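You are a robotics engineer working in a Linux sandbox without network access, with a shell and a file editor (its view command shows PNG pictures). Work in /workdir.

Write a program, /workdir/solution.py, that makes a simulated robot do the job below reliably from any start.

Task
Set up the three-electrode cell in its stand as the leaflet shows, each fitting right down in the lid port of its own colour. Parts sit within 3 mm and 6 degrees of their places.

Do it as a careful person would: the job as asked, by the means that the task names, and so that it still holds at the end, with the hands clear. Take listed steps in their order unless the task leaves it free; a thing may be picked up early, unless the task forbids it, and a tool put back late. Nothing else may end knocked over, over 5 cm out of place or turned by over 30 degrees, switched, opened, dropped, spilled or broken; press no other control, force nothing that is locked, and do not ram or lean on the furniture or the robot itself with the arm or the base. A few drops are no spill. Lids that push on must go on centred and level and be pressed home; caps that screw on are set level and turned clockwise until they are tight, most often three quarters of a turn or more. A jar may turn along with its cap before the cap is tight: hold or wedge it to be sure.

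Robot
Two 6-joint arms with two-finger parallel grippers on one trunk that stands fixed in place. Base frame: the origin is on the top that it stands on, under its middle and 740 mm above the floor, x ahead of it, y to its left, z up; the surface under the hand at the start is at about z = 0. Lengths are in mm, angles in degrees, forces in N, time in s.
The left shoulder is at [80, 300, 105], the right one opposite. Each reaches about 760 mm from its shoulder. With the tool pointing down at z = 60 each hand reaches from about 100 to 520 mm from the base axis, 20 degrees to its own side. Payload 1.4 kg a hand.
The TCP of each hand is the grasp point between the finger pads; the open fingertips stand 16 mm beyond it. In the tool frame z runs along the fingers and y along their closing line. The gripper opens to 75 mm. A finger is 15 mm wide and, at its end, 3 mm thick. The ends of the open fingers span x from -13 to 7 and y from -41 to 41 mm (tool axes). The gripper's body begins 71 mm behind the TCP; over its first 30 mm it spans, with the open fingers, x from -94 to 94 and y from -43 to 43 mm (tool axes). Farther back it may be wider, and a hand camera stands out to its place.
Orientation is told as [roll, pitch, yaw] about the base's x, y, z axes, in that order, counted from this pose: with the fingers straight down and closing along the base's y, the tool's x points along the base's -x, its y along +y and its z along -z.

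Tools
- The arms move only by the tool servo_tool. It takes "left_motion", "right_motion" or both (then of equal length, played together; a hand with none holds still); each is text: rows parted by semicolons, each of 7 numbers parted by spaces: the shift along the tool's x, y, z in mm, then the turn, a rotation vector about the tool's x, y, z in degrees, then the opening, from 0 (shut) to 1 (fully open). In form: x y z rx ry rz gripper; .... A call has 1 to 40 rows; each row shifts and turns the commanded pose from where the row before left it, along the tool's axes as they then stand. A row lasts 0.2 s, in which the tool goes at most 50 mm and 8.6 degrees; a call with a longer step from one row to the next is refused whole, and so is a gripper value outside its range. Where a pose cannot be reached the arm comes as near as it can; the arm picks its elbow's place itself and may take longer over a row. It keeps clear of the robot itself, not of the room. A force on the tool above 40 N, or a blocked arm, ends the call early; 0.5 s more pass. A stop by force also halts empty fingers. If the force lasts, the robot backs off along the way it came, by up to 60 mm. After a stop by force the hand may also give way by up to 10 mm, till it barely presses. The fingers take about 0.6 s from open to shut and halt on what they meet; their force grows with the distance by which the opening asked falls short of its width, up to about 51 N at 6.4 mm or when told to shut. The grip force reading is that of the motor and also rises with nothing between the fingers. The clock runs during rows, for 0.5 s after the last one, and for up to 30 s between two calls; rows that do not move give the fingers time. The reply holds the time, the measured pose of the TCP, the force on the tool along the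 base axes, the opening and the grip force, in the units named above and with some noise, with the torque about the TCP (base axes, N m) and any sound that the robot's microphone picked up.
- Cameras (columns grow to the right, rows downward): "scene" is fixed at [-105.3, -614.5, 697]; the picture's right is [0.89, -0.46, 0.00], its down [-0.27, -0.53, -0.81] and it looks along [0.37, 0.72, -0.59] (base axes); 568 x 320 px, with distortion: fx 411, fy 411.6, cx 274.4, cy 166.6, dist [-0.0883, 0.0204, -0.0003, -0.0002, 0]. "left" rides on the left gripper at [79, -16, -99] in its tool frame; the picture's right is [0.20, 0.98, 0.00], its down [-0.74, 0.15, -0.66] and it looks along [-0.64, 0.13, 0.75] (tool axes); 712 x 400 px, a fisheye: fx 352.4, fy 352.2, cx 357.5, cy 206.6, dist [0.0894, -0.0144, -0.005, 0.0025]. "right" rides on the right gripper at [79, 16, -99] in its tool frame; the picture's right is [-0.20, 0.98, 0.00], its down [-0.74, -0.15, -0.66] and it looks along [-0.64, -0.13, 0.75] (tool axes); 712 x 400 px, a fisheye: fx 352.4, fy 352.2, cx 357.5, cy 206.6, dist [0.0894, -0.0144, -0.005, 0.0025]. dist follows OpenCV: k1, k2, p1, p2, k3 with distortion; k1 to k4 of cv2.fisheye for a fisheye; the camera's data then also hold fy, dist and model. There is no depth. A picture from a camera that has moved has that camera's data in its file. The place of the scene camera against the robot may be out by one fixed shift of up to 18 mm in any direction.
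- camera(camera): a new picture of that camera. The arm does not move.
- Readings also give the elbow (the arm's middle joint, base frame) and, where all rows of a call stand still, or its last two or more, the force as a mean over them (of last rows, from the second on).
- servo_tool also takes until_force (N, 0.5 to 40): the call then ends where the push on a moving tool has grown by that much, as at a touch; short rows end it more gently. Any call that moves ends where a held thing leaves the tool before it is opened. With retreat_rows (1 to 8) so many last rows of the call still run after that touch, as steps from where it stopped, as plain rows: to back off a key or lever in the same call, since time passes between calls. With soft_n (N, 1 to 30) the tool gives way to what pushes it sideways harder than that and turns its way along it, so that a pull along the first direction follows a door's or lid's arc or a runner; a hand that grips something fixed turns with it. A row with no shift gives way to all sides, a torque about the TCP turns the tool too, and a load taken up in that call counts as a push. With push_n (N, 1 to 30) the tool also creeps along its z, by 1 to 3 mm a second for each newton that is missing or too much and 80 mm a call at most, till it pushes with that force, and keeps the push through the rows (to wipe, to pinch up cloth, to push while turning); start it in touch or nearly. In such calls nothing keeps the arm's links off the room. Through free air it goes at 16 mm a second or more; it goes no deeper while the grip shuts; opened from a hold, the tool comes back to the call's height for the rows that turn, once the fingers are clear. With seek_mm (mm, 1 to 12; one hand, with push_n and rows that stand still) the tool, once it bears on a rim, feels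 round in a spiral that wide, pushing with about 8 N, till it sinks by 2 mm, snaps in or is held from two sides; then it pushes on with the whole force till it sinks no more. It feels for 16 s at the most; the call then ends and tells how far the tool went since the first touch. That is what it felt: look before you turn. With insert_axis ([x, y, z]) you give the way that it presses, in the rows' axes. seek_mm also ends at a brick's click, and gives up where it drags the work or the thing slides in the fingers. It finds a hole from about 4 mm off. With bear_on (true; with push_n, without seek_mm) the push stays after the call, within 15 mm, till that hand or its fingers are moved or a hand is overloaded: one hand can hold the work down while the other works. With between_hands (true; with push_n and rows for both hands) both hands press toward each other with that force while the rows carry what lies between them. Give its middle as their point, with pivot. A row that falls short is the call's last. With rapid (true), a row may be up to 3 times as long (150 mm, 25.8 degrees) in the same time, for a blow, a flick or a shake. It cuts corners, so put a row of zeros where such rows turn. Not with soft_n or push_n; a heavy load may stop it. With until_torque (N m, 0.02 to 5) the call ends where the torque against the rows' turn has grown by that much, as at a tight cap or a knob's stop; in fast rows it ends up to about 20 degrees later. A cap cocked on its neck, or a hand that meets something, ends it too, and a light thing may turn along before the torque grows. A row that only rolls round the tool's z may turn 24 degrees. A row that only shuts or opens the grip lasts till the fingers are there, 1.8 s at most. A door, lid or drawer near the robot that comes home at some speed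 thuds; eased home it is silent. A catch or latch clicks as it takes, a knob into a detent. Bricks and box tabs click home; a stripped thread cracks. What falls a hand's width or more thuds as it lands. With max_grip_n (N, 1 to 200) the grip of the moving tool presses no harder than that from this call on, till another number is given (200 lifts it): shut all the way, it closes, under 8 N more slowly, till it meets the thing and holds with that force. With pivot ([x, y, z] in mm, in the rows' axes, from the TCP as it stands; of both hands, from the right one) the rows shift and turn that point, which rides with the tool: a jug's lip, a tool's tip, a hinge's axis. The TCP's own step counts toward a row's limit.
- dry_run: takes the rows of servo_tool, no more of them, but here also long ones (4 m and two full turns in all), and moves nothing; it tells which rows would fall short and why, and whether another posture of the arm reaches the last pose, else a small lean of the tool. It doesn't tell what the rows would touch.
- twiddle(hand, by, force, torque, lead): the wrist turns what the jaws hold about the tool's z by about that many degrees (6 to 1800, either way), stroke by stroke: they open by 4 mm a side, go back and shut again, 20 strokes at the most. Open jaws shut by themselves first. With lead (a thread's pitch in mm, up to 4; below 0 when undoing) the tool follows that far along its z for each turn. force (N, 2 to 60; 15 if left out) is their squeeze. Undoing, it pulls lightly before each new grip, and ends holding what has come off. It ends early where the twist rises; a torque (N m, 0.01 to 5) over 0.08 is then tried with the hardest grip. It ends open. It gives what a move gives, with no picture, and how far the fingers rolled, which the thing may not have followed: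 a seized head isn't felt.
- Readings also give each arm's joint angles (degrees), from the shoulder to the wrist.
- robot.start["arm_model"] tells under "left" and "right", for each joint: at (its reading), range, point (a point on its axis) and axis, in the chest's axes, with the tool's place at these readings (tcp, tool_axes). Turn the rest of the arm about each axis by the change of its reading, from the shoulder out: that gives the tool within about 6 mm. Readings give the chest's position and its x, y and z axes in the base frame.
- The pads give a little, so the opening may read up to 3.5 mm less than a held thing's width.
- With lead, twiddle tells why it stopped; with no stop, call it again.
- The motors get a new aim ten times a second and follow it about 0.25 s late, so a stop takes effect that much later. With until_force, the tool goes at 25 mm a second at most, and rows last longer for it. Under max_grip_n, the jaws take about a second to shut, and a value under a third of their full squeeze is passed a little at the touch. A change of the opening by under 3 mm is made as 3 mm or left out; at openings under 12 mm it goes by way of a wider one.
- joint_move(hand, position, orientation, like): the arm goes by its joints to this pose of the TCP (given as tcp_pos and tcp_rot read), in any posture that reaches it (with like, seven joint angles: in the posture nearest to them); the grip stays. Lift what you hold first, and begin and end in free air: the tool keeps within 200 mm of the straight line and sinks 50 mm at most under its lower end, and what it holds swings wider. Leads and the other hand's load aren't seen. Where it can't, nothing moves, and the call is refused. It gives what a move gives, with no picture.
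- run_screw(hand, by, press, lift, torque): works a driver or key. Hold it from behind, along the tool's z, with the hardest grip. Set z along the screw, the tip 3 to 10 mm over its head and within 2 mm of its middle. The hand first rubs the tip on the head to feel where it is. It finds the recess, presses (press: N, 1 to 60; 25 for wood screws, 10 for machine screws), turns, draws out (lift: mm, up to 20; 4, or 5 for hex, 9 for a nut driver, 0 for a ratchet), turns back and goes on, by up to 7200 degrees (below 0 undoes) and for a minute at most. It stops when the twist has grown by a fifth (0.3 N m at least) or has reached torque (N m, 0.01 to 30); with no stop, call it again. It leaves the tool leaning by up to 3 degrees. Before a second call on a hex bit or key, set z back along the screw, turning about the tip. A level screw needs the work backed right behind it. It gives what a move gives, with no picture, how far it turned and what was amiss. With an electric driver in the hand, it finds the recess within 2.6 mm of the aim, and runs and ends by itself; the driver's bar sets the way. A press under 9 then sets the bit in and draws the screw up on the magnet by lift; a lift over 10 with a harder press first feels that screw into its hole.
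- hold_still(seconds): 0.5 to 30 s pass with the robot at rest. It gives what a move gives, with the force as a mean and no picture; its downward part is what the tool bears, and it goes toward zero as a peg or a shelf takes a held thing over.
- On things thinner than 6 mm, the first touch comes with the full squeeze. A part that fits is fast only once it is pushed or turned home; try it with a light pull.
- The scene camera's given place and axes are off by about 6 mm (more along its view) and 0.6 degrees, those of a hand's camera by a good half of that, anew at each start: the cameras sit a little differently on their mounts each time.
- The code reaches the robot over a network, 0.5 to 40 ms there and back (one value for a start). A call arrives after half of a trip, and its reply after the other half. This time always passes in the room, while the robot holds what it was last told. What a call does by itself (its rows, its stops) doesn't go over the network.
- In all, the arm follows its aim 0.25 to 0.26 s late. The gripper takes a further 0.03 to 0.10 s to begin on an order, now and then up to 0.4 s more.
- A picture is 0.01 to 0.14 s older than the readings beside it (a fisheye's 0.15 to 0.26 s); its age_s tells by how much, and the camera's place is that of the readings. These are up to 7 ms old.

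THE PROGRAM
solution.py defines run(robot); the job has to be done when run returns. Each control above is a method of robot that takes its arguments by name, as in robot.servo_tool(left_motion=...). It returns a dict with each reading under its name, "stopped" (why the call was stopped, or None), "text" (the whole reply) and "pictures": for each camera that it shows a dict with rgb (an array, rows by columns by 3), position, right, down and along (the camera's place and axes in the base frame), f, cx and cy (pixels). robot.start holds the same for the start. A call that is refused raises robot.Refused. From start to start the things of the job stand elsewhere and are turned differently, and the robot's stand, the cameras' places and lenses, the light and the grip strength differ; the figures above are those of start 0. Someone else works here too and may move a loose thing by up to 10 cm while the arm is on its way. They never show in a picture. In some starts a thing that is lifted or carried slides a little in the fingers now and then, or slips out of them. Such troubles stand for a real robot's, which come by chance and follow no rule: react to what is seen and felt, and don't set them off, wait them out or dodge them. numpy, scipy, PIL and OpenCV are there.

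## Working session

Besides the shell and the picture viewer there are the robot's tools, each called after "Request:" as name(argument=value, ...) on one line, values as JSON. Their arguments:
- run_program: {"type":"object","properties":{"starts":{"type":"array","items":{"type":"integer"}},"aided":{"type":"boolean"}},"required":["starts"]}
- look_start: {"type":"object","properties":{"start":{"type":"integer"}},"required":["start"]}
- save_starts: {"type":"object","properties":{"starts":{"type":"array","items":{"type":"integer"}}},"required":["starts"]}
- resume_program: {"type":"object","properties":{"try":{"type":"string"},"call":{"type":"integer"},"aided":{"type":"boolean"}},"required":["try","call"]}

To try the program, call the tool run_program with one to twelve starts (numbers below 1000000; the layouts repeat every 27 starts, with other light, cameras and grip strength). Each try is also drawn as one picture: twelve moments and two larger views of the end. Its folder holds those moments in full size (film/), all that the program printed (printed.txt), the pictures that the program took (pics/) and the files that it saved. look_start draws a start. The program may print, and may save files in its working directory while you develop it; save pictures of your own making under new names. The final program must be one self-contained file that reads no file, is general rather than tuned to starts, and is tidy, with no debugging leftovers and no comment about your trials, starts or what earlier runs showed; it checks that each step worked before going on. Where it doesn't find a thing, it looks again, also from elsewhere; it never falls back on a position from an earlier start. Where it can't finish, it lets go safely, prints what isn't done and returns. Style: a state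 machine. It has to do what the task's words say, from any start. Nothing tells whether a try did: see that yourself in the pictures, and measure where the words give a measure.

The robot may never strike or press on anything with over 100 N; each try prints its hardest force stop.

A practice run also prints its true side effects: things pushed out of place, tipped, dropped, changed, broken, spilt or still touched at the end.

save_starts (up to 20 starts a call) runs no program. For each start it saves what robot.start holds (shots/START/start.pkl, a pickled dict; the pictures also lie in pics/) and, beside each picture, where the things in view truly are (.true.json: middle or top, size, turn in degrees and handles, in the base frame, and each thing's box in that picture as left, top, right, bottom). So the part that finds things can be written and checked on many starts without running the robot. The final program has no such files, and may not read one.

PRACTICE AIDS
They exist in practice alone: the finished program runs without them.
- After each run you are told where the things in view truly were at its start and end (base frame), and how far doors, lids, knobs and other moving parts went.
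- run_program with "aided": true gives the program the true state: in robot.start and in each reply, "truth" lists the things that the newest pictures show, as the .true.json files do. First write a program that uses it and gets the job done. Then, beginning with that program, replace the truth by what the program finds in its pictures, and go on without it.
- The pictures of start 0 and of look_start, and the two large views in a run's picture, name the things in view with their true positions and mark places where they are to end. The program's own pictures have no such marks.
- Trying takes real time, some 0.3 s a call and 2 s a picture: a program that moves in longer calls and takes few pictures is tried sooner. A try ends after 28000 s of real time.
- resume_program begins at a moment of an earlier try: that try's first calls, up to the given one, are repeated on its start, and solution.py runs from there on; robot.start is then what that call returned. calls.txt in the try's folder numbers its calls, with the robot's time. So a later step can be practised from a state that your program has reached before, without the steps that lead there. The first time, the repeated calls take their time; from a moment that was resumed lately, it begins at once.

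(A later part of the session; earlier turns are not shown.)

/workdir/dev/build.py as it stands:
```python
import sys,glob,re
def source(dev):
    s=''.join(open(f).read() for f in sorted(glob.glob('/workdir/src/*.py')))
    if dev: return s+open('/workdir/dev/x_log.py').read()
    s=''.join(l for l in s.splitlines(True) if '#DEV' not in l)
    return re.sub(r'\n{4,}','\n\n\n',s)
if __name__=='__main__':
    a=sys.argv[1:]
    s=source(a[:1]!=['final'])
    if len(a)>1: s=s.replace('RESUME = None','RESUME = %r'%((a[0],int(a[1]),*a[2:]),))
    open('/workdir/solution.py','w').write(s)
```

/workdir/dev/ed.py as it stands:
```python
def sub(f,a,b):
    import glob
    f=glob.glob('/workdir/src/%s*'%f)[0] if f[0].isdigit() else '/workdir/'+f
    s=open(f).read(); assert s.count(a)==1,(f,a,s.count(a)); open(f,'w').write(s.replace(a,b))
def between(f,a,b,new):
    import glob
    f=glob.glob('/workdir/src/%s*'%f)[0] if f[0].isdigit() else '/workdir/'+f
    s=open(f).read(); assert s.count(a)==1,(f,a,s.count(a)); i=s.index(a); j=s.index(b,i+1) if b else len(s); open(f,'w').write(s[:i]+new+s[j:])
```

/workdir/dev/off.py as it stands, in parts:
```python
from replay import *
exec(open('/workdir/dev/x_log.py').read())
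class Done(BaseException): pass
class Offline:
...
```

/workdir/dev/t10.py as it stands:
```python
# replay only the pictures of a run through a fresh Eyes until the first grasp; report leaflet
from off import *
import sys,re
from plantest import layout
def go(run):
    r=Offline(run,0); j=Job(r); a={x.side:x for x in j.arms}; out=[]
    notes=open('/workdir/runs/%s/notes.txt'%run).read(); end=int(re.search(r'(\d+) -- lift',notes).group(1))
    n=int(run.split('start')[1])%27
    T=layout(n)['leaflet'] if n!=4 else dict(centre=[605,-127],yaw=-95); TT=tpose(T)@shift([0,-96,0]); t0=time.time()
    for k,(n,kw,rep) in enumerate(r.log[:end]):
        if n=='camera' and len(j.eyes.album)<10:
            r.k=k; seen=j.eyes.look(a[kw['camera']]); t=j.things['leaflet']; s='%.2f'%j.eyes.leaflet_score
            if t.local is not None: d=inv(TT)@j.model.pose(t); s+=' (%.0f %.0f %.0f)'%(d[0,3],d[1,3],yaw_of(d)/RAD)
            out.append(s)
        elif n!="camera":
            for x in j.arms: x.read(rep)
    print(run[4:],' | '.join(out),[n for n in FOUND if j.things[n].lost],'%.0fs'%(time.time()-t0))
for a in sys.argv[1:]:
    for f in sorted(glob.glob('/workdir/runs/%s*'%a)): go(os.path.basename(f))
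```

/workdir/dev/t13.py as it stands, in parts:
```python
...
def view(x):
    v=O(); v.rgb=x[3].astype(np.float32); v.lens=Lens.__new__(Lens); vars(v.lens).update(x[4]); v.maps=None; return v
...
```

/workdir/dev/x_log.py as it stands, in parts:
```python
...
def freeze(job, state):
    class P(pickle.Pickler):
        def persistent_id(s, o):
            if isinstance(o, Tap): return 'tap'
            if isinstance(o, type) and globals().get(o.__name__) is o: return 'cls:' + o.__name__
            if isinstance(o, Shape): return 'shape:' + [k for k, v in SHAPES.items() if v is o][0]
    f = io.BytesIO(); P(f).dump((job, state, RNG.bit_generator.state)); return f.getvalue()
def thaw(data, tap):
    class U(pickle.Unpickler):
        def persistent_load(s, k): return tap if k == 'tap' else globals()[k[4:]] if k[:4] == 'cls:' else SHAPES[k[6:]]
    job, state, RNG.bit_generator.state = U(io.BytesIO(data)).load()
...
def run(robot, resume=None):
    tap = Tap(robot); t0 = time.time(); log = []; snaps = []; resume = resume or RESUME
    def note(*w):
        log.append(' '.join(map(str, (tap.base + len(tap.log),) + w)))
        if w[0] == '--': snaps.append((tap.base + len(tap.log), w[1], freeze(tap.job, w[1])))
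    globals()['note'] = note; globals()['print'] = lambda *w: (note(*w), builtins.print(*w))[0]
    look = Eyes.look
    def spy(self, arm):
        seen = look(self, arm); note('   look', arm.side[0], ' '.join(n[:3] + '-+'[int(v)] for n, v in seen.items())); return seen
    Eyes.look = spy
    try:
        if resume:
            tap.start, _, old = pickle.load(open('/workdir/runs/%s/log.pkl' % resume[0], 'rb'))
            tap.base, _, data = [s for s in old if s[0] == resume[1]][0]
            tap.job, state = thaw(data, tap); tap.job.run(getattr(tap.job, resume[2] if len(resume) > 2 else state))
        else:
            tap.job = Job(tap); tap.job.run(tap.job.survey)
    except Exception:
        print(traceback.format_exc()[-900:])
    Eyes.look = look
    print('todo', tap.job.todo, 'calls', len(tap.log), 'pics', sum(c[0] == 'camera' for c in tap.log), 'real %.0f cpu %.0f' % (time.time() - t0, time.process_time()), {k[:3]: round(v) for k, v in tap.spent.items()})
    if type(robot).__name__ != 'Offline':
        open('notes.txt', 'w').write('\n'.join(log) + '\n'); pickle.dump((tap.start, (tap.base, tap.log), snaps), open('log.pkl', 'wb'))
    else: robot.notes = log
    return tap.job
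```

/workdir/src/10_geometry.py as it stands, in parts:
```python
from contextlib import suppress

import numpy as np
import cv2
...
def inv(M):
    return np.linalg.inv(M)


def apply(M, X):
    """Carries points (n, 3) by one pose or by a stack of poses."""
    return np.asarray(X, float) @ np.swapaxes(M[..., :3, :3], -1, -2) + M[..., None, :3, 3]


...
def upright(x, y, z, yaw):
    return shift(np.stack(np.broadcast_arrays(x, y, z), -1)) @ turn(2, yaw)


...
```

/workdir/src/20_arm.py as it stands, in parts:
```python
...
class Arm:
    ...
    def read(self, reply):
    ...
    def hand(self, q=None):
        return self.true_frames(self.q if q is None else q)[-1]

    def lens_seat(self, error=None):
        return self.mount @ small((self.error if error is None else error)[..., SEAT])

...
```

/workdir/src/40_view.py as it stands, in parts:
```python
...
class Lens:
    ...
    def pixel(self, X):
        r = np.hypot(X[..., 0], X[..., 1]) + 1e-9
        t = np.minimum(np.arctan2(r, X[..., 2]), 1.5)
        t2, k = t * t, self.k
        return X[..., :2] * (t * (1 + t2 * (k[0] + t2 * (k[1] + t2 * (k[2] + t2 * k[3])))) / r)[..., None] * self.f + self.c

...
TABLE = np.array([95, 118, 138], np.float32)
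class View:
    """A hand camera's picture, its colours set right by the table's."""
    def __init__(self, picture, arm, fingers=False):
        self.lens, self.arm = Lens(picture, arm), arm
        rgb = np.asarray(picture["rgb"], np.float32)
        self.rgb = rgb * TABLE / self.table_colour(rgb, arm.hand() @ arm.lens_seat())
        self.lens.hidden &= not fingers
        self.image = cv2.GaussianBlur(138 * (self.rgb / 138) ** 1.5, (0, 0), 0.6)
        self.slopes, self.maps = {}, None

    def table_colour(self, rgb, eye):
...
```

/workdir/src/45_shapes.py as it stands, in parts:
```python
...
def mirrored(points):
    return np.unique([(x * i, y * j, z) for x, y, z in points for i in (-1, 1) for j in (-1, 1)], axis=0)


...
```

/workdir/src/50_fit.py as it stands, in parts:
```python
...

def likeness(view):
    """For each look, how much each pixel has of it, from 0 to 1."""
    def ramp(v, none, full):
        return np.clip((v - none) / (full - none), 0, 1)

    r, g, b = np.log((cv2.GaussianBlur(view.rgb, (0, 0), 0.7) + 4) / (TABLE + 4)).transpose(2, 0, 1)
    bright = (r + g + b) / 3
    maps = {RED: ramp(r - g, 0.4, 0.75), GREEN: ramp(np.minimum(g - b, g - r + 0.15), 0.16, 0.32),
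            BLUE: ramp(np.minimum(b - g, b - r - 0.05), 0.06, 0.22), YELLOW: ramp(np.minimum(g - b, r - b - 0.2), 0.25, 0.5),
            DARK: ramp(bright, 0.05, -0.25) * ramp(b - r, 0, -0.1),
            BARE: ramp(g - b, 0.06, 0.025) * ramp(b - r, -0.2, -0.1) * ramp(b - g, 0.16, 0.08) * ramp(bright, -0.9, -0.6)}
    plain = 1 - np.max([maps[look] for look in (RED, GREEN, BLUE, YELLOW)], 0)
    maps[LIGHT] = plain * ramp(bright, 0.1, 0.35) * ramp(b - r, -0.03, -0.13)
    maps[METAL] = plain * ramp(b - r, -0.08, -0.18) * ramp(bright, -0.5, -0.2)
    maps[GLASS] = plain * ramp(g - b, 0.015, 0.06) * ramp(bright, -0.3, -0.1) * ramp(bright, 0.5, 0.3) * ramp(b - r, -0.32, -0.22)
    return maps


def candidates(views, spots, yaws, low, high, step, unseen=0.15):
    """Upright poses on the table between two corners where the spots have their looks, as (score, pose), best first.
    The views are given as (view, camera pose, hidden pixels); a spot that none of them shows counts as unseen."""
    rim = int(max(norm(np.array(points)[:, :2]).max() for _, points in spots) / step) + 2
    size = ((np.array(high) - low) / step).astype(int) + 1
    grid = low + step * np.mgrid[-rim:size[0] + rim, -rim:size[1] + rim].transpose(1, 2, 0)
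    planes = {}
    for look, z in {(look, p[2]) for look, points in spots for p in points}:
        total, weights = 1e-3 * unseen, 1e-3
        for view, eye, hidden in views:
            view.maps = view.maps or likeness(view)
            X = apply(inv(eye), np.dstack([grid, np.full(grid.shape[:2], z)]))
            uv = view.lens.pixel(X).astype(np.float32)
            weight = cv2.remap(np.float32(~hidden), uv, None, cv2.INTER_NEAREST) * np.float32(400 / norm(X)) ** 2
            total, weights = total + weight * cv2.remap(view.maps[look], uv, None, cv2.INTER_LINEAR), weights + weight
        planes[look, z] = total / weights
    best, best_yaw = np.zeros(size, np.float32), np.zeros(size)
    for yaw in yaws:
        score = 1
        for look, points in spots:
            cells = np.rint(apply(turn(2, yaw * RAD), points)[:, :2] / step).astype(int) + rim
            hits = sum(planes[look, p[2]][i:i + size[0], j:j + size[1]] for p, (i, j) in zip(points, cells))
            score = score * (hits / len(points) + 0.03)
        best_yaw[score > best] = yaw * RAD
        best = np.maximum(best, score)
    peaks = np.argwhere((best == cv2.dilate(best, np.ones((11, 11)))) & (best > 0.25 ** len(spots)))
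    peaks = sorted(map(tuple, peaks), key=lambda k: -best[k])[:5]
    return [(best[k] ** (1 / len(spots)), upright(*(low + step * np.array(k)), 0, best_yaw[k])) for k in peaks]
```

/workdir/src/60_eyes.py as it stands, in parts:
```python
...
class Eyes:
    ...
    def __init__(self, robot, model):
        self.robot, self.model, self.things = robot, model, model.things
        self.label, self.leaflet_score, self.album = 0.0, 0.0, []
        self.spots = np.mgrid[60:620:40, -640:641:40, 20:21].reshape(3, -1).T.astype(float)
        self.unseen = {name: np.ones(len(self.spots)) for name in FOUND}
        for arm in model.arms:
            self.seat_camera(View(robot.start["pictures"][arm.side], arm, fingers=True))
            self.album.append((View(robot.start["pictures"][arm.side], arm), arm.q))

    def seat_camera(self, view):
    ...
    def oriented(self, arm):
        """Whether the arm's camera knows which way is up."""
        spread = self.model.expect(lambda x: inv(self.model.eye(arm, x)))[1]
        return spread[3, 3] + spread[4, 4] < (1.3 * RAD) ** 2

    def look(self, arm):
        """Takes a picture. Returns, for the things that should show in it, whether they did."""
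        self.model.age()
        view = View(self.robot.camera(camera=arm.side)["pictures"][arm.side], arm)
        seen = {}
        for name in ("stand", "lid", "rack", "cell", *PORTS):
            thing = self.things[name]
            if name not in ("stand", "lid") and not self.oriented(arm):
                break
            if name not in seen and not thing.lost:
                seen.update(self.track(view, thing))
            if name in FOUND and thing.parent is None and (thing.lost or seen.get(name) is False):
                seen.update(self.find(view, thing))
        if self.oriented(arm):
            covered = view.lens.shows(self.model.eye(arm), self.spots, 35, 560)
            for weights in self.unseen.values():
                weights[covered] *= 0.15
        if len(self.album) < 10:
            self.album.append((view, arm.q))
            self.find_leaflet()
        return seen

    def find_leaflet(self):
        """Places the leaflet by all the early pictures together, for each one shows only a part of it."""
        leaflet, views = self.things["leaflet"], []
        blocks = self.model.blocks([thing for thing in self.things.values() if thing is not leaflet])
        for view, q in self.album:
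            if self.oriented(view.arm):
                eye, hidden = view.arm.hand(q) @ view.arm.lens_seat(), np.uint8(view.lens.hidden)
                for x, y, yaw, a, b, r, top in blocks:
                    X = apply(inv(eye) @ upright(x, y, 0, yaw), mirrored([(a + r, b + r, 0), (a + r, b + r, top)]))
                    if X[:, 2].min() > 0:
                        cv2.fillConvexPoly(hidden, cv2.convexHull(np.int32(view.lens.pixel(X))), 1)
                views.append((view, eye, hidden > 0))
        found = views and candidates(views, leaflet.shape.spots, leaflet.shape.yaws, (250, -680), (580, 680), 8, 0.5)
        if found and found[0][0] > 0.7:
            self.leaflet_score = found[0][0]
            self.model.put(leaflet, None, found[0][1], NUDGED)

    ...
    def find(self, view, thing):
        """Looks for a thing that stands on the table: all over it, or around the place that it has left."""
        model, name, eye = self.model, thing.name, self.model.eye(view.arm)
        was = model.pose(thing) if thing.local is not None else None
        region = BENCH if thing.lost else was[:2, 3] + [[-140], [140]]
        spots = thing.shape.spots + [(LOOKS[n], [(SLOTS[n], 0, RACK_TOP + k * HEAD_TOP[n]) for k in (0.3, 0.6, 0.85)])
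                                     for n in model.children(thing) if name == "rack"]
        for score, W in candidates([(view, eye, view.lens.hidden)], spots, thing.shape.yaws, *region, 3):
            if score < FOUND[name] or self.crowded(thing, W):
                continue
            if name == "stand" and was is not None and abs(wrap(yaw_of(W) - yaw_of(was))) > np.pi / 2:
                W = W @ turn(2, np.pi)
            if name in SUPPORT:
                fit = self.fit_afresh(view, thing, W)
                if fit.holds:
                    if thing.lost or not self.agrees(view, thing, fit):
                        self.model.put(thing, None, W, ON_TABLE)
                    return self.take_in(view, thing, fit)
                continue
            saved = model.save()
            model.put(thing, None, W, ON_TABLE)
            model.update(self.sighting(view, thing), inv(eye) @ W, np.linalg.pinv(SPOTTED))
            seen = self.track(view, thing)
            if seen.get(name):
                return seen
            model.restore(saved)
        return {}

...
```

```bash
cd /workdir/dev && (python3 plantest2.py 1 stand $(seq 0 26) > /tmp/a.txt 2>&1 &  python3 plantest2.py 1 rack $(seq 0 26) > /tmp/b.txt 2>&1; wait); cat /tmp/a.txt /tmp/b.txt | sed 's/FAILFAILFAIL/XX/g'; cd .. && python3 dev/build.py
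```

```text
0 stand  | (230,236) l20 l20 l20 l28 l28 l28 l36 | (219,164) l20 l20 l20 l28 l28 l28 l44 | (260,245) l20 l20 l20 l28 l28 l28 l44 4s
1 stand  | (326,294) l20 l20 l20 l20 l28 l28 l44 | (329,291) l20 l20 l20 l20 l28 l28 l44 | (358,313) l20 l20 l20 l20 l28 l20 l44 5s
2 stand  | (296,192) l20 l20 l20 l28 l20 l28 l44 | (312,157) l20 l20 l20 l28 l20 l28 l36 | (318,174) l20 l20 l20 l28 l20 l28 l36 4s
3 stand  | (271,437) l20 l20 l20 l20 l28 l28 l36 | (221,403) l20 l12 l20 l20 l28 l28 l36 | (215,391) l20 l20 l20 l20 l28 l28 l36 5s
4 stand  | (385,-167) r20 r20 r20 r20 r28 r28 r44 | (380,-292) r20 r20 r20 r20 r20 r20 r36 | (384,-287) r20 r20 r20 r20 r28 r20 r36 3s
5 stand  | (336,-287) r20 r20 r20 r20 r28 r28 r36 | (332,-350) r20 r20 r20 r20 r28 r28 r52 | (283,-245) r20 r20 r20 r20 r28 r28 r36 2s
6 stand  | (257,-238) r20 r20 r20 r28 r28 r28 r44 | (319,-207) r20 r20 r20 r20 r28 r28 r36 | (230,-253) r20 r20 r20 r28 r28 r28 r36 2s
7 stand  | (318,-233) r20 r20 r20 r20 r28 r20 r44 | (321,-219) r20 r28 r20 r20 r28 r20 r44 | (319,-213) r20 r20 r20 r20 r28 r20 r44 3s
8 stand  | (307,-152) r20 r20 r20 r20 r28 r28 r36 | (302,-146) r20 r20 r20 r20 r28 r28 r36 | (311,-152) r20 r20 r20 r20 r28 r28 r36 3s
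9 stand  | (311,153) r52 l20 l20 l20 l28 l28 l36 | (306,220) l4 l20 l20 l20 l28 l28 l36 | (275,148) r52 l20 l20 l20 l20 l28 l36 3s
10 stand  | (301,-218) r20 r20 r20 r20 r20 r28 r36 | (377,-319) r20 r20 r20 r20 r20 r28 r36 | (382,-325) r20 r20 r20 r20 r28 r28 r44 2s
11 stand  | (363,-137) r20 r20 r20 r20 r28 r20 r44 | (382,-150) r20 r20 r20 r20 r28 r28 r52 | (369,-146) r20 r20 r20 r20 r28 r28 r44 3s
12 stand  | (381,-314) r20 r20 r20 r20 r28 r28 r44 | (381,-302) r20 r20 r20 r20 r20 r28 r36 | (361,-305) r20 r20 r20 r20 r20 r28 r36 2s
13 stand  | (160,43) l20 l20 r20 r20 l28 r28 r36 | (202,96) l20 l20 r20 r20 l28 r28 r44 | (214,101) l20 l20 r20 r20 l28 l36 l44 2s
14 stand  | (283,-222) r20 r20 r20 r20 r28 r20 r36 | (290,-221) r20 r20 r20 r20 r28 r20 r44 | (292,-249) r20 r20 r20 r20 r28 r20 r44 3s
15 stand  | (131,122) l20 l20 l20 r28 l20 l36 r44 | (291,145) l20 l20 l20 r36 l20 l36 r60 | (280,123) l20 l20 l20 r28 l20 l36 r52 2s
16 stand  | (210,-242) r20 r20 r20 r20 r36 r28 r36 | (324,-323) r20 r20 r20 r20 r28 r28 r44 | (323,-318) r20 r20 r20 r20 r28 r28 r44 3s
17 stand  | (197,-305) r12 r20 r20 r20 XX r28 XX | (300,-250) r20 r20 r20 r20 r28 r20 r44 | (296,-226) r20 r20 r20 r20 r28 r20 r44 3s
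18 stand  | (302,-310) r20 r20 r20 r20 r36 r28 r44 | (330,-316) r20 r20 r20 r20 r28 r28 r36 | (301,-310) r20 r20 r20 r20 r28 r28 r36 2s
19 stand  | (355,-260) r20 r4 r20 r20 r28 r20 r36 | (348,-245) r20 r20 r20 r20 r28 r20 r44 | (363,-215) r20 r20 r20 r20 r20 r20 r36 2s
20 stand  | (173,139) l20 l20 r20 r28 r44 r36 l44 | (305,132) l20 l20 r52 r36 l28 r44 l36 | (194,129) l20 l20 r20 r28 l28 r28 l44 3s
21 stand  | (265,-212) r20 r20 r20 r20 r28 r28 r44 | (283,-232) r20 r20 r20 r20 r28 r28 r44 | (256,-220) r20 r20 r20 r20 r28 r28 r44 3s
22 stand  | (329,314) l20 l20 l20 l20 l36 l28 l44 | (282,322) l20 l20 l20 l20 l36 l28 l44 | (356,309) l20 l20 l20 l20 l36 l28 l44 2s
23 stand  | (222,-194) r20 r20 r20 r20 r28 r28 r28 | (299,-327) r20 r20 r20 r20 r28 r28 r36 | (213,-192) r20 r20 r20 r20 r28 r28 r28 2s
24 stand  | (225,-288) r20 r20 r20 r28 r28 r28 r28 | (239,-289) r20 r20 r20 r28 r28 r28 r36 | (286,-258) r20 r20 r20 r28 r28 r28 r44 2s
25 stand  | (329,-339) r20 r4 r20 r20 r28 r28 r44 | (314,-226) r20 r4 r20 r20 r28 r28 r52 | (242,-175) r20 r4 r20 r20 r28 r28 r44 2s
26 stand  | (273,320) l20 l20 l20 l20 l28 l28 l44 | (280,338) l20 l20 l20 l20 l28 l28 l44 | (407,251) l20 l20 l20 l20 l28 l28 l44 2s
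0 rack  | (209,-129) l20 r36 l28 l36 l44 | (148,-13) l20 l20 l28 l28 l44 | (195,-157) l20 r36 l28 l44 l44 5s
1 rack  | (175,-14) l20 l20 l28 l28 l44 | (187,-34) l20 l20 l28 l28 l44 | (174,-32) l20 l20 l28 l28 l44 4s
2 rack  | (232,-111) l20 r28 l20 l36 l44 | (198,-153) l20 r36 l20 l44 l44 | (216,-70) l20 l28 l20 l28 l44 2s
3 rack  | (238,158) l20 l20 l20 l28 l44 | (222,131) l20 l20 l28 l28 l44 | (240,152) l20 l20 l20 l28 l44 3s
4 rack  | (221,-545) r20 r20 r28 r20 r44 | (322,-516) r20 r20 r20 r28 r44 | (245,-551) r20 r20 r28 r20 r44 3s
5 rack  | (314,-560) r20 r28 r28 r28 r52 | (225,-668) r20 r36 r28 r28 r52 | (283,-632) r20 r28 r36 r28 r52 2s
6 rack  | (164,-591) r20 r20 r28 r28 r36 | (213,-635) r20 r28 r28 r28 r36 | (182,-523) r20 r20 r28 r28 r36 2s
7 rack  | (298,-551) r20 r28 r28 r28 r44 | (330,-520) r20 r28 r28 r28 r44 | (189,-528) r20 r20 r28 r28 r44 2s
8 rack  | (151,-547) r20 r20 r28 r28 r44 | (245,-499) r20 r20 r28 r28 r44 | (261,-522) r20 r20 r28 r28 r44 2s
9 rack  | (198,-124) l20 r44 l28 l36 l44 | (275,0) l20 l28 l28 l28 l44 | (154,-100) l20 l36 l28 l28 l44 2s
10 rack  | (157,-531) r20 r20 r28 r28 r44 | (314,-560) r20 r28 r28 r28 r36 | (230,-590) r20 r20 r28 r28 r36 2s
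11 rack  | (186,-478) r20 r20 r28 r20 r36 | (324,-459) r20 r20 r28 r20 r44 | (297,-594) r20 r28 r28 r28 r44 2s
12 rack  | (296,-635) r20 r36 r28 r28 r44 | (311,-628) r20 r36 r28 r28 r44 | (199,-567) r20 r20 r28 r28 r44 2s
13 rack  | (282,-201) r20 r20 l36 r28 r44 | (295,-29) r20 r20 l28 l28 r44 | (295,-35) l20 r20 l28 l28 r44 2s
14 rack  | (261,-609) r20 r20 r28 r28 r36 | (256,-603) r20 r20 r28 r28 r36 | (330,-521) r20 r20 r28 r28 r36 2s
15 rack  | (256,-118) l20 r28 l28 l36 r52 | (251,-104) l20 r28 l20 l36 r52 | (248,-104) l20 r28 l28 l36 r52 2s
16 rack  | (141,-589) r20 r20 r36 r28 r44 | (302,-523) r20 r28 r36 r28 r44 | (275,-605) r20 r28 r36 r28 r44 2s
17 rack  | (209,-480) r20 r20 r28 r28 r36 | (249,-541) r20 r20 r28 r28 r36 | (225,-493) r20 r20 r28 r28 r36 2s
18 rack  | (183,-589) r20 r28 r28 r28 r28 | (155,-528) r20 r20 r28 r28 r28 | (160,-574) r20 r20 r28 r28 r28 2s
19 rack  | (329,-540) r20 r20 r20 r28 r36 | (394,-483) r20 r28 r28 r28 r36 | (368,-502) r20 r28 r20 r28 r36 2s
20 rack  | (279,-97) l20 r44 l20 l36 l36 | (269,-107) l20 r44 l28 l36 l44 | (347,-150) r52 r44 l28 r44 l44 3s
21 rack  | (191,-513) r20 r20 r20 r28 r36 | (173,-514) r20 r20 r20 r28 r36 | (341,-585) r20 r28 r20 r28 r44 3s
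22 rack  | (268,25) l20 l20 l36 l28 l44 | (274,17) l20 l20 l36 l28 l44 | (286,25) l20 l20 l36 l28 l44 3s
23 rack  | (188,-558) r20 r20 r28 r28 r44 | (86,-529) r20 r20 r28 r28 r36 | (115,-567) r20 r20 r28 r28 r44 2s
24 rack  | (179,-637) r20 r28 r28 r28 r36 | (160,-588) r20 r20 r28 r28 r36 | (265,-658) r20 r36 r28 r28 r36 2s
25 rack  | (109,-498) r20 r20 r28 r28 r44 | (223,-568) r20 r20 r28 r28 r44 | (168,-582) r20 r20 r28 r28 r44 2s
26 rack  | (259,56) l20 l20 l28 l28 l60 | (227,7) l20 l20 l28 l28 l60 | (199,4) l20 l20 l28 l28 l60 2s
```

Request:
run_program(starts=[1006,2000,2001,2002,2003,2004])

```text
start 1006: the program did not end by itself; ended at 89 s after 33 calls; force stops 0; side effects: ec cup is still touched; picture: runs/020_start1006/film.png
truly, at the start (base frame, mm): cell stand middle [248.0, -237.0, 18.0], turned 152.0 degrees; glass cell middle [204.0, -101.0, 35.0], turned -117.0 degrees; cell lid middle [490.0, -58.0, 10.0], turned 36.0 degrees; port stopper middle [263.0, -487.0, 77.0], turned -122.0 degrees; gas tube middle [220.0, -555.0, 66.0], turned -122.0 degrees; counter electrode middle [306.0, -420.0, 73.0], turned -122.0 degrees; reference electrode middle [241.0, -521.0, 80.0], turned -122.0 degrees; working electrode middle [284.0, -454.0, 87.0], turned -122.0 degrees; electrode holder middle [263.0, -487.0, 39.0], turned -122.0 degrees; box of nitrile gloves middle [660.0, 200.0, 33.0], turned -86.0 degrees; leaflet middle [558.0, -369.0, 133.0], turned -84.0 degrees
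truly, at the end (base frame, mm): cell stand middle [248.0, -237.0, 18.0], turned 152.0 degrees; glass cell middle [248.0, -238.0, 111.0], turned -170.0 degrees; cell lid middle [490.0, -58.0, 10.0], turned 36.0 degrees; port stopper middle [263.0, -487.0, 77.0], turned -122.0 degrees; gas tube middle [220.0, -555.0, 66.0], turned -122.0 degrees; counter electrode middle [306.0, -420.0, 73.0], turned -122.0 degrees; reference electrode middle [241.0, -521.0, 80.0], turned -122.0 degrees; working electrode middle [284.0, -454.0, 87.0], turned -122.0 degrees; electrode holder middle [263.0, -487.0, 39.0], turned -122.0 degrees; box of nitrile gloves middle [660.0, 200.0, 33.0], turned -86.0 degrees; leaflet middle [558.0, -369.0, 133.0], turned -84.0 degrees

start 2000: the program did not end by itself; ended at 40 s after 16 calls; force stops 0; side effects: none; picture: runs/020_start2000/film.png
truly, at the start (base frame, mm): cell stand middle [230.0, 159.0, 18.0], turned 130.0 degrees; glass cell middle [234.0, 329.0, 35.0], turned -68.0 degrees; cell lid middle [366.0, 405.0, 10.0], turned -14.0 degrees; port stopper middle [143.0, -88.0, 77.0], turned -71.0 degrees; gas tube middle [169.0, -164.0, 66.0], turned -71.0 degrees; counter electrode middle [117.0, -13.0, 73.0], turned -71.0 degrees; reference electrode middle [156.0, -126.0, 80.0], turned -71.0 degrees; working electrode middle [130.0, -51.0, 87.0], turned -71.0 degrees; cap middle [610.0, -310.0, 129.0], turned -80.0 degrees; lab bottle middle [610.0, -310.0, 68.0], turned -80.0 degrees; leaflet middle [560.0, 115.0, 133.0], turned -96.0 degrees; conical flask middle [610.0, -430.0, 73.0], turned -90.0 degrees; electrode holder middle [143.0, -88.0, 39.0], turned -71.0 degrees; box of nitrile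 gloves middle [610.0, 650.0, 33.0], turned -86.0 degrees
truly, at the end (base frame, mm): cell stand middle [230.0, 159.0, 18.0], turned 130.0 degrees; glass cell middle [234.0, 329.0, 35.0], turned -68.0 degrees; cell lid middle [366.0, 405.0, 10.0], turned -14.0 degrees; port stopper middle [143.0, -88.0, 77.0], turned -71.0 degrees; gas tube middle [169.0, -164.0, 66.0], turned -71.0 degrees; counter electrode middle [117.0, -13.0, 73.0], turned -71.0 degrees; reference electrode middle [156.0, -126.0, 80.0], turned -71.0 degrees; working electrode middle [130.0, -51.0, 87.0], turned -71.0 degrees; electrode holder middle [143.0, -88.0, 39.0], turned -71.0 degrees; leaflet middle [560.0, 115.0, 133.0], turned -96.0 degrees; cap middle [610.0, -310.0, 129.0], turned -80.0 degrees
   TEXT 13 ["left hand out of reach, approached as far as the arm can: row 6 (row 6: the arm would meet the robot's body; short by 3.0 mm and 0.0 degrees)"]
Setback: the left arm stopped short (out of reach).

start 2001: the program did not end by itself; ended at 44 s after 17 calls; force stops 0; side effects: ec cup is still touched; picture: runs/020_start2001/film.png
truly, at the start (base frame, mm): cell stand middle [285.0, 345.0, 18.0], turned 163.0 degrees; glass cell middle [410.0, 265.0, 35.0], turned -128.0 degrees; cell lid middle [456.0, 440.0, 10.0], turned -57.0 degrees; reference electrode middle [127.0, 142.0, 80.0], turned -142.0 degrees; working electrode middle [190.0, 191.0, 87.0], turned -142.0 degrees; cap middle [283.0, -368.0, 129.0], turned -125.0 degrees; lab bottle middle [283.0, -368.0, 68.0], turned -125.0 degrees; leaflet middle [563.0, 140.0, 133.0], turned -131.0 degrees; electrode holder middle [159.0, 166.0, 39.0], turned -142.0 degrees; conical flask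 middle [198.0, -453.0, 73.0], turned -135.0 degrees
truly, at the end (base frame, mm): cell stand middle [285.0, 345.0, 18.0], turned 163.0 degrees; glass cell middle [281.0, 344.0, 114.0], turned -120.0 degrees; cell lid middle [456.0, 440.0, 10.0], turned -57.0 degrees; port stopper middle [159.0, 166.0, 77.0], turned -142.0 degrees; gas tube middle [96.0, 117.0, 66.0], turned -142.0 degrees; counter electrode middle [222.0, 216.0, 73.0], turned -142.0 degrees; reference electrode middle [127.0, 142.0, 80.0], turned -142.0 degrees; working electrode middle [190.0, 191.0, 87.0], turned -142.0 degrees; cap middle [283.0, -368.0, 129.0], turned -125.0 degrees; electrode holder middle [159.0, 166.0, 39.0], turned -142.0 degrees; lab bottle middle [283.0, -368.0, 68.0], turned -125.0 degrees; conical flask middle [198.0, -453.0, 73.0], turned -135.0 degrees; leaflet middle [563.0, 140.0, 133.0], turned -131.0 degrees

start 2002: the program did not end by itself; ended at 50 s after 18 calls; force stops 0; side effects: ec cup is still touched; picture: runs/020_start2002/film.png
truly, at the start (base frame, mm): cell stand middle [331.0, -220.0, 18.0], turned -84.0 degrees; glass cell middle [291.0, -36.0, 35.0], turned -31.0 degrees; cell lid middle [175.0, -35.0, 10.0], turned 12.0 degrees; port stopper middle [247.0, -461.0, 77.0], turned -72.0 degrees; counter electrode middle [222.0, -385.0, 73.0], turned -72.0 degrees; reference electrode middle [259.0, -499.0, 80.0], turned -72.0 degrees; working electrode middle [235.0, -423.0, 87.0], turned -72.0 degrees; electrode holder middle [247.0, -461.0, 39.0], turned -72.0 degrees; box of nitrile gloves middle [660.0, 300.0, 33.0], turned -86.0 degrees
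truly, at the end (base frame, mm): cell stand middle [331.0, -220.0, 18.0], turned -84.0 degrees; glass cell middle [330.0, -219.0, 111.0], turned -67.0 degrees; cell lid middle [175.0, -35.0, 10.0], turned 12.0 degrees; counter electrode middle [222.0, -385.0, 73.0], turned -72.0 degrees; reference electrode middle [259.0, -499.0, 80.0], turned -72.0 degrees; working electrode middle [235.0, -423.0, 87.0], turned -72.0 degrees; electrode holder middle [247.0, -461.0, 39.0], turned -72.0 degrees; leaflet middle [605.0, -120.0, 133.0], turned -94.0 degrees

start 2003: the program did not end by itself; ended at 108 s after 44 calls; force stops 0; side effects: none; picture: runs/020_start2003/film.png
truly, at the start (base frame, mm): cell stand middle [263.0, -325.0, 18.0], turned 22.0 degrees; glass cell middle [367.0, -134.0, 35.0], turned 5.0 degrees; counter electrode middle [272.0, -497.0, 73.0], turned -111.0 degrees; reference electrode middle [230.0, -609.0, 80.0], turned -111.0 degrees; working electrode middle [258.0, -534.0, 87.0], turned -111.0 degrees; leaflet middle [573.0, -243.0, 133.0], turned -79.0 degrees; box of nitrile gloves middle [660.0, 200.0, 33.0], turned -86.0 degrees; electrode holder middle [244.0, -572.0, 39.0], turned -111.0 degrees
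truly, at the end (base frame, mm): cell stand middle [263.0, -325.0, 18.0], turned 22.0 degrees; glass cell middle [263.0, -324.0, 50.0], turned -24.0 degrees; cell lid middle [241.0, -48.0, 10.0], turned 8.0 degrees; port stopper middle [244.0, -572.0, 77.0], turned -111.0 degrees; gas tube middle [216.0, -647.0, 66.0], turned -111.0 degrees; counter electrode middle [272.0, -497.0, 73.0], turned -111.0 degrees; reference electrode middle [230.0, -609.0, 80.0], turned -111.0 degrees; working electrode middle [258.0, -534.0, 87.0], turned -111.0 degrees; electrode holder middle [244.0, -572.0, 39.0], turned -111.0 degrees; leaflet middle [573.0, -243.0, 133.0], turned -79.0 degrees

start 2004: the program did not end by itself; ended at 53 s after 19 calls; force stops 0; side effects: ec cup is still touched; picture: runs/020_start2004/film.png
truly, at the start (base frame, mm): cell stand middle [303.0, -306.0, 18.0], turned 170.0 degrees; glass cell middle [159.0, -112.0, 35.0], turned -131.0 degrees; cell lid middle [333.0, -32.0, 10.0], turned 141.0 degrees; port stopper middle [242.0, -563.0, 77.0], turned -128.0 degrees; gas tube middle [193.0, -626.0, 66.0], turned -128.0 degrees; counter electrode middle [292.0, -500.0, 73.0], turned -128.0 degrees; reference electrode middle [217.0, -594.0, 80.0], turned -128.0 degrees; working electrode middle [267.0, -531.0, 87.0], turned -128.0 degrees; leaflet middle [533.0, -415.0, 133.0], turned -99.0 degrees; box of nitrile gloves middle [660.0, 200.0, 33.0], turned -86.0 degrees; electrode holder middle [242.0, -563.0, 39.0], turned -128.0 degrees
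truly, at the end (base frame, mm): cell stand middle [303.0, -306.0, 18.0], turned 170.0 degrees; glass cell middle [301.0, -304.0, 109.0], turned 151.0 degrees; cell lid middle [333.0, -32.0, 10.0], turned 141.0 degrees; port stopper middle [242.0, -563.0, 77.0], turned -128.0 degrees; gas tube middle [193.0, -626.0, 66.0], turned -128.0 degrees; counter electrode middle [292.0, -500.0, 73.0], turned -128.0 degrees; reference electrode middle [217.0, -594.0, 80.0], turned -128.0 degrees; working electrode middle [267.0, -531.0, 87.0], turned -128.0 degrees; leaflet middle [533.0, -415.0, 133.0], turned -99.0 degrees; electrode holder middle [242.0, -563.0, 39.0], turned -128.0 degrees
```

```bash
cd /workdir/runs && for d in 020_*; do echo == $d; ls $d; cat $d/printed.txt | tail -5; tail -2 $d/calls.txt | cut -c1-200; done; free -m; cat /sys/fs/cgroup/memory.max 2>/dev/null; df -h /workdir | tail -1; du -sh /workdir/runs
```

```text
== 020_start1006
calls.txt
film
film.png
pics
printed.txt
solution.py
32 88.8 s servo_tool
33 88.8 s camera
== 020_start2000
calls.txt
film
film.png
pics
printed.txt
solution.py
   TEXT 13 ["left hand out of reach, approached as far as the arm can: row 6 (row 6: the arm would meet the robot's body; short by 3.0 mm and 0.0 degrees)"]
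Setback: the left arm stopped short (out of reach).
15 36.8 s servo_tool
16 39.9 s servo_tool
== 020_start2001
calls.txt
film
film.png
pics
printed.txt
solution.py
16 44.3 s servo_tool
17 44.3 s camera
== 020_start2002
calls.txt
film
film.png
pics
printed.txt
solution.py
17 45.7 s servo_tool
18 49.7 s servo_tool
== 020_start2003
calls.txt
film
film.png
pics
printed.txt
solution.py
43 108.4 s servo_tool
44 108.5 s camera
== 020_start2004
calls.txt
film
film.png
pics
printed.txt
solution.py
18 52.5 s servo_tool
19 52.6 s camera
               total        used        free      shared  buff/cache   available
Mem:            3984         277        3807          13          47        3707
Swap:              0           0           0
/dev/vda        252G  4.8G   77G   6% /
2.9G	/workdir/runs
```

```bash
cd /workdir/dev && cat > t18.py <<'E'
from off import *
import resource
r=Offline('018_start1010',0); j=Job(r); a={x.side:x for x in j.arms}
for k,(n,kw,rep) in enumerate(r.log[:16]):
    if n=='camera': r.k=k; j.eyes.look(a[kw['camera']])
    else:
        for x in j.arms: x.read(rep)
print(len(j.eyes.album),'MB',len(pickle.dumps([[x for x in e if not isinstance(x,Arm)] if not isinstance(e[0],View) else {k:v for k,v in vars(e[0]).items() if k!='arm'} for e in j.eyes.album]))/1e6, resource.getrusage(0).ru_maxrss/1e3)
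E
python3 t18.py
python3 - <<'E'
from ed import *
sub('50','''    The views are given as (view, camera pose, hidden pixels); a spot that none of them shows counts as unseen."""''','''    Each view is a lens, its pose, its likenesses and its hidden pixels; a spot that none shows scores as unseen."""''')
sub('50','''        for view, eye, hidden in views:
            view.maps = view.maps or likeness(view)
''','''        for lens, eye, maps, hidden in views:
''')
sub('50','''            uv = view.lens.pixel(X).astype(np.float32)
            weight''','''            uv = lens.pixel(X).astype(np.float32)
            weight''')
sub('50','''cv2.remap(view.maps[look], uv, None, cv2.INTER_LINEAR), weights''','''cv2.remap(maps[look], uv, None, cv2.INTER_LINEAR) / 255, weights''')
between('50','def likeness(view):','def candidates','')
sub('40','''        self.slopes, self.maps = {}, None
''','''        self.slopes = {}
''')
open('/workdir/src/40_view.py','a').write('''
    @cached_property
    def likeness(self):
        """For each look, how much each pixel has of it, from 0 to 255."""
        def ramp(v, none, full):
            return np.clip((v - none) / (full - none), 0, 1)

        r, g, b = np.log((cv2.GaussianBlur(self.rgb, (0, 0), 0.7) + 4) / (TABLE + 4)).transpose(2, 0, 1)
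        bright = (r + g + b) / 3
        maps = {RED: ramp(r - g, 0.4, 0.75), GREEN: ramp(np.minimum(g - b, g - r + 0.15), 0.16, 0.32),
                BLUE: ramp(np.minimum(b - g, b - r - 0.05), 0.06, 0.22), YELLOW: ramp(np.minimum(g - b, r - b - 0.2), 0.25, 0.5),
                DARK: ramp(bright, 0.05, -0.25) * ramp(b - r, 0, -0.1),
                BARE: ramp(g - b, 0.06, 0.025) * ramp(b - r, -0.2, -0.1) * ramp(b - g, 0.16, 0.08) * ramp(bright, -0.9, -0.6)}
        plain = 1 - np.max([maps[look] for look in (RED, GREEN, BLUE, YELLOW)], 0)
        maps[LIGHT] = plain * ramp(bright, 0.1, 0.35) * ramp(b - r, -0.03, -0.13)
        maps[METAL] = plain * ramp(b - r, -0.08, -0.18) * ramp(bright, -0.5, -0.2)
        maps[GLASS] = plain * ramp(g - b, 0.015, 0.06) * ramp(bright, -0.3, -0.1) * ramp(bright, 0.5, 0.3) * ramp(b - r, -0.32, -0.22)
        return {look: np.uint8(255 * share) for look, share in maps.items()}
''')
sub('10','from contextlib import suppress\n','from contextlib import suppress\nfrom functools import cached_property\n')
sub('50','''total + weight * cv2.remap(maps[look], uv, None, cv2.INTER_LINEAR) / 255''','''total + weight / 255 * cv2.remap(maps[look], uv, None, cv2.INTER_LINEAR)''')
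sub('60','''            self.album.append((View(robot.start["pictures"][arm.side], arm), arm.q))
''','''            self.find_leaflet(View(robot.start["pictures"][arm.side], arm))
''')
sub('60','''        if len(self.album) < 10:
            self.album.append((view, arm.q))
            self.find_leaflet()
''','''        if len(self.album) < 10:
            self.find_leaflet(view)
''')
between('60','''    def find_leaflet(self):''','''        found = views and''','''    def find_leaflet(self, view):
        """Places the leaflet by this picture and all before it together, for each one shows only a part of it."""
        leaflet, views = self.things["leaflet"], []
        self.album.append((view.arm, view.arm.q, view.lens, {look: view.likeness[look] for look, _ in leaflet.shape.spots}))
        blocks = self.model.blocks([thing for thing in self.things.values() if thing is not leaflet])
        for arm, q, lens, maps in self.album:
            if self.oriented(arm):
                eye, hidden = arm.hand(q) @ arm.lens_seat(), np.uint8(lens.hidden)
                for x, y, yaw, a, b, r, top in blocks:
                    X = apply(inv(eye) @ upright(x, y, 0, yaw), mirrored([(a + r, b + r, 0), (a + r, b + r, top)]))
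                    if X[:, 2].min() > 0:
                        cv2.fillConvexPoly(hidden, cv2.convexHull(np.int32(lens.pixel(X))), 1)
                views.append((lens, eye, maps, hidden > 0))
''')
sub('60','candidates([(view, eye, view.lens.hidden)],','candidates([(view.lens, eye, view.likeness, view.lens.hidden)],')
sub('dev/x_log.py','''            if isinstance(o, Tap): return 'tap'
''','''            if isinstance(o, Tap): return 'tap'
            if o is job.eyes.album and len(o) >= 10: return 'album'
''')
sub('dev/x_log.py','''return tap if k == 'tap' else''','''return tap if k == 'tap' else [None] * 10 if k == 'album' else''')
sub('dev/x_log.py','''(time.time() - t0, time.process_time()),''','''(time.time() - t0, time.process_time()), 'MB %d' % (__import__('resource').getrusage(0).ru_maxrss / 1e3),''')
E
python3 t18.py; python3 t10.py 017_start103 017_start125; cat /workdir/runs/020_start2000/calls.txt; cd ..; python3 dev/build.py
```

```text
8 MB 268.859082 996.108
8 MB 9.117859 275.104
start103 0.72 (-89 21 -9) | 0.82 (25 2 0) | 0.83 (7 7 -3) | 0.82 (25 2 0) | 0.82 (25 2 0) | 0.85 (25 2 0) | 0.85 (25 2 0) | 0.86 (25 2 0) [] 9s
start125 0.74 (-48 13 3) | 0.71 (32 0 3) | 0.70 (32 0 3) | 0.89 (8 7 -0) | 0.91 (8 -1 -0) | 0.93 (8 -1 -0) [] 9s
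1 4.4 s servo_tool
2 8.5 s servo_tool
3 11.4 s servo_tool
4 11.4 s camera
5 15.9 s servo_tool
6 15.9 s camera
7 21.2 s servo_tool
8 21.2 s camera
9 24.1 s servo_tool
10 24.1 s camera
11 28.4 s servo_tool
12 30.2 s servo_tool
13 31.9 s servo_tool
14 33.6 s servo_tool
15 36.8 s servo_tool
16 39.9 s servo_tool
```

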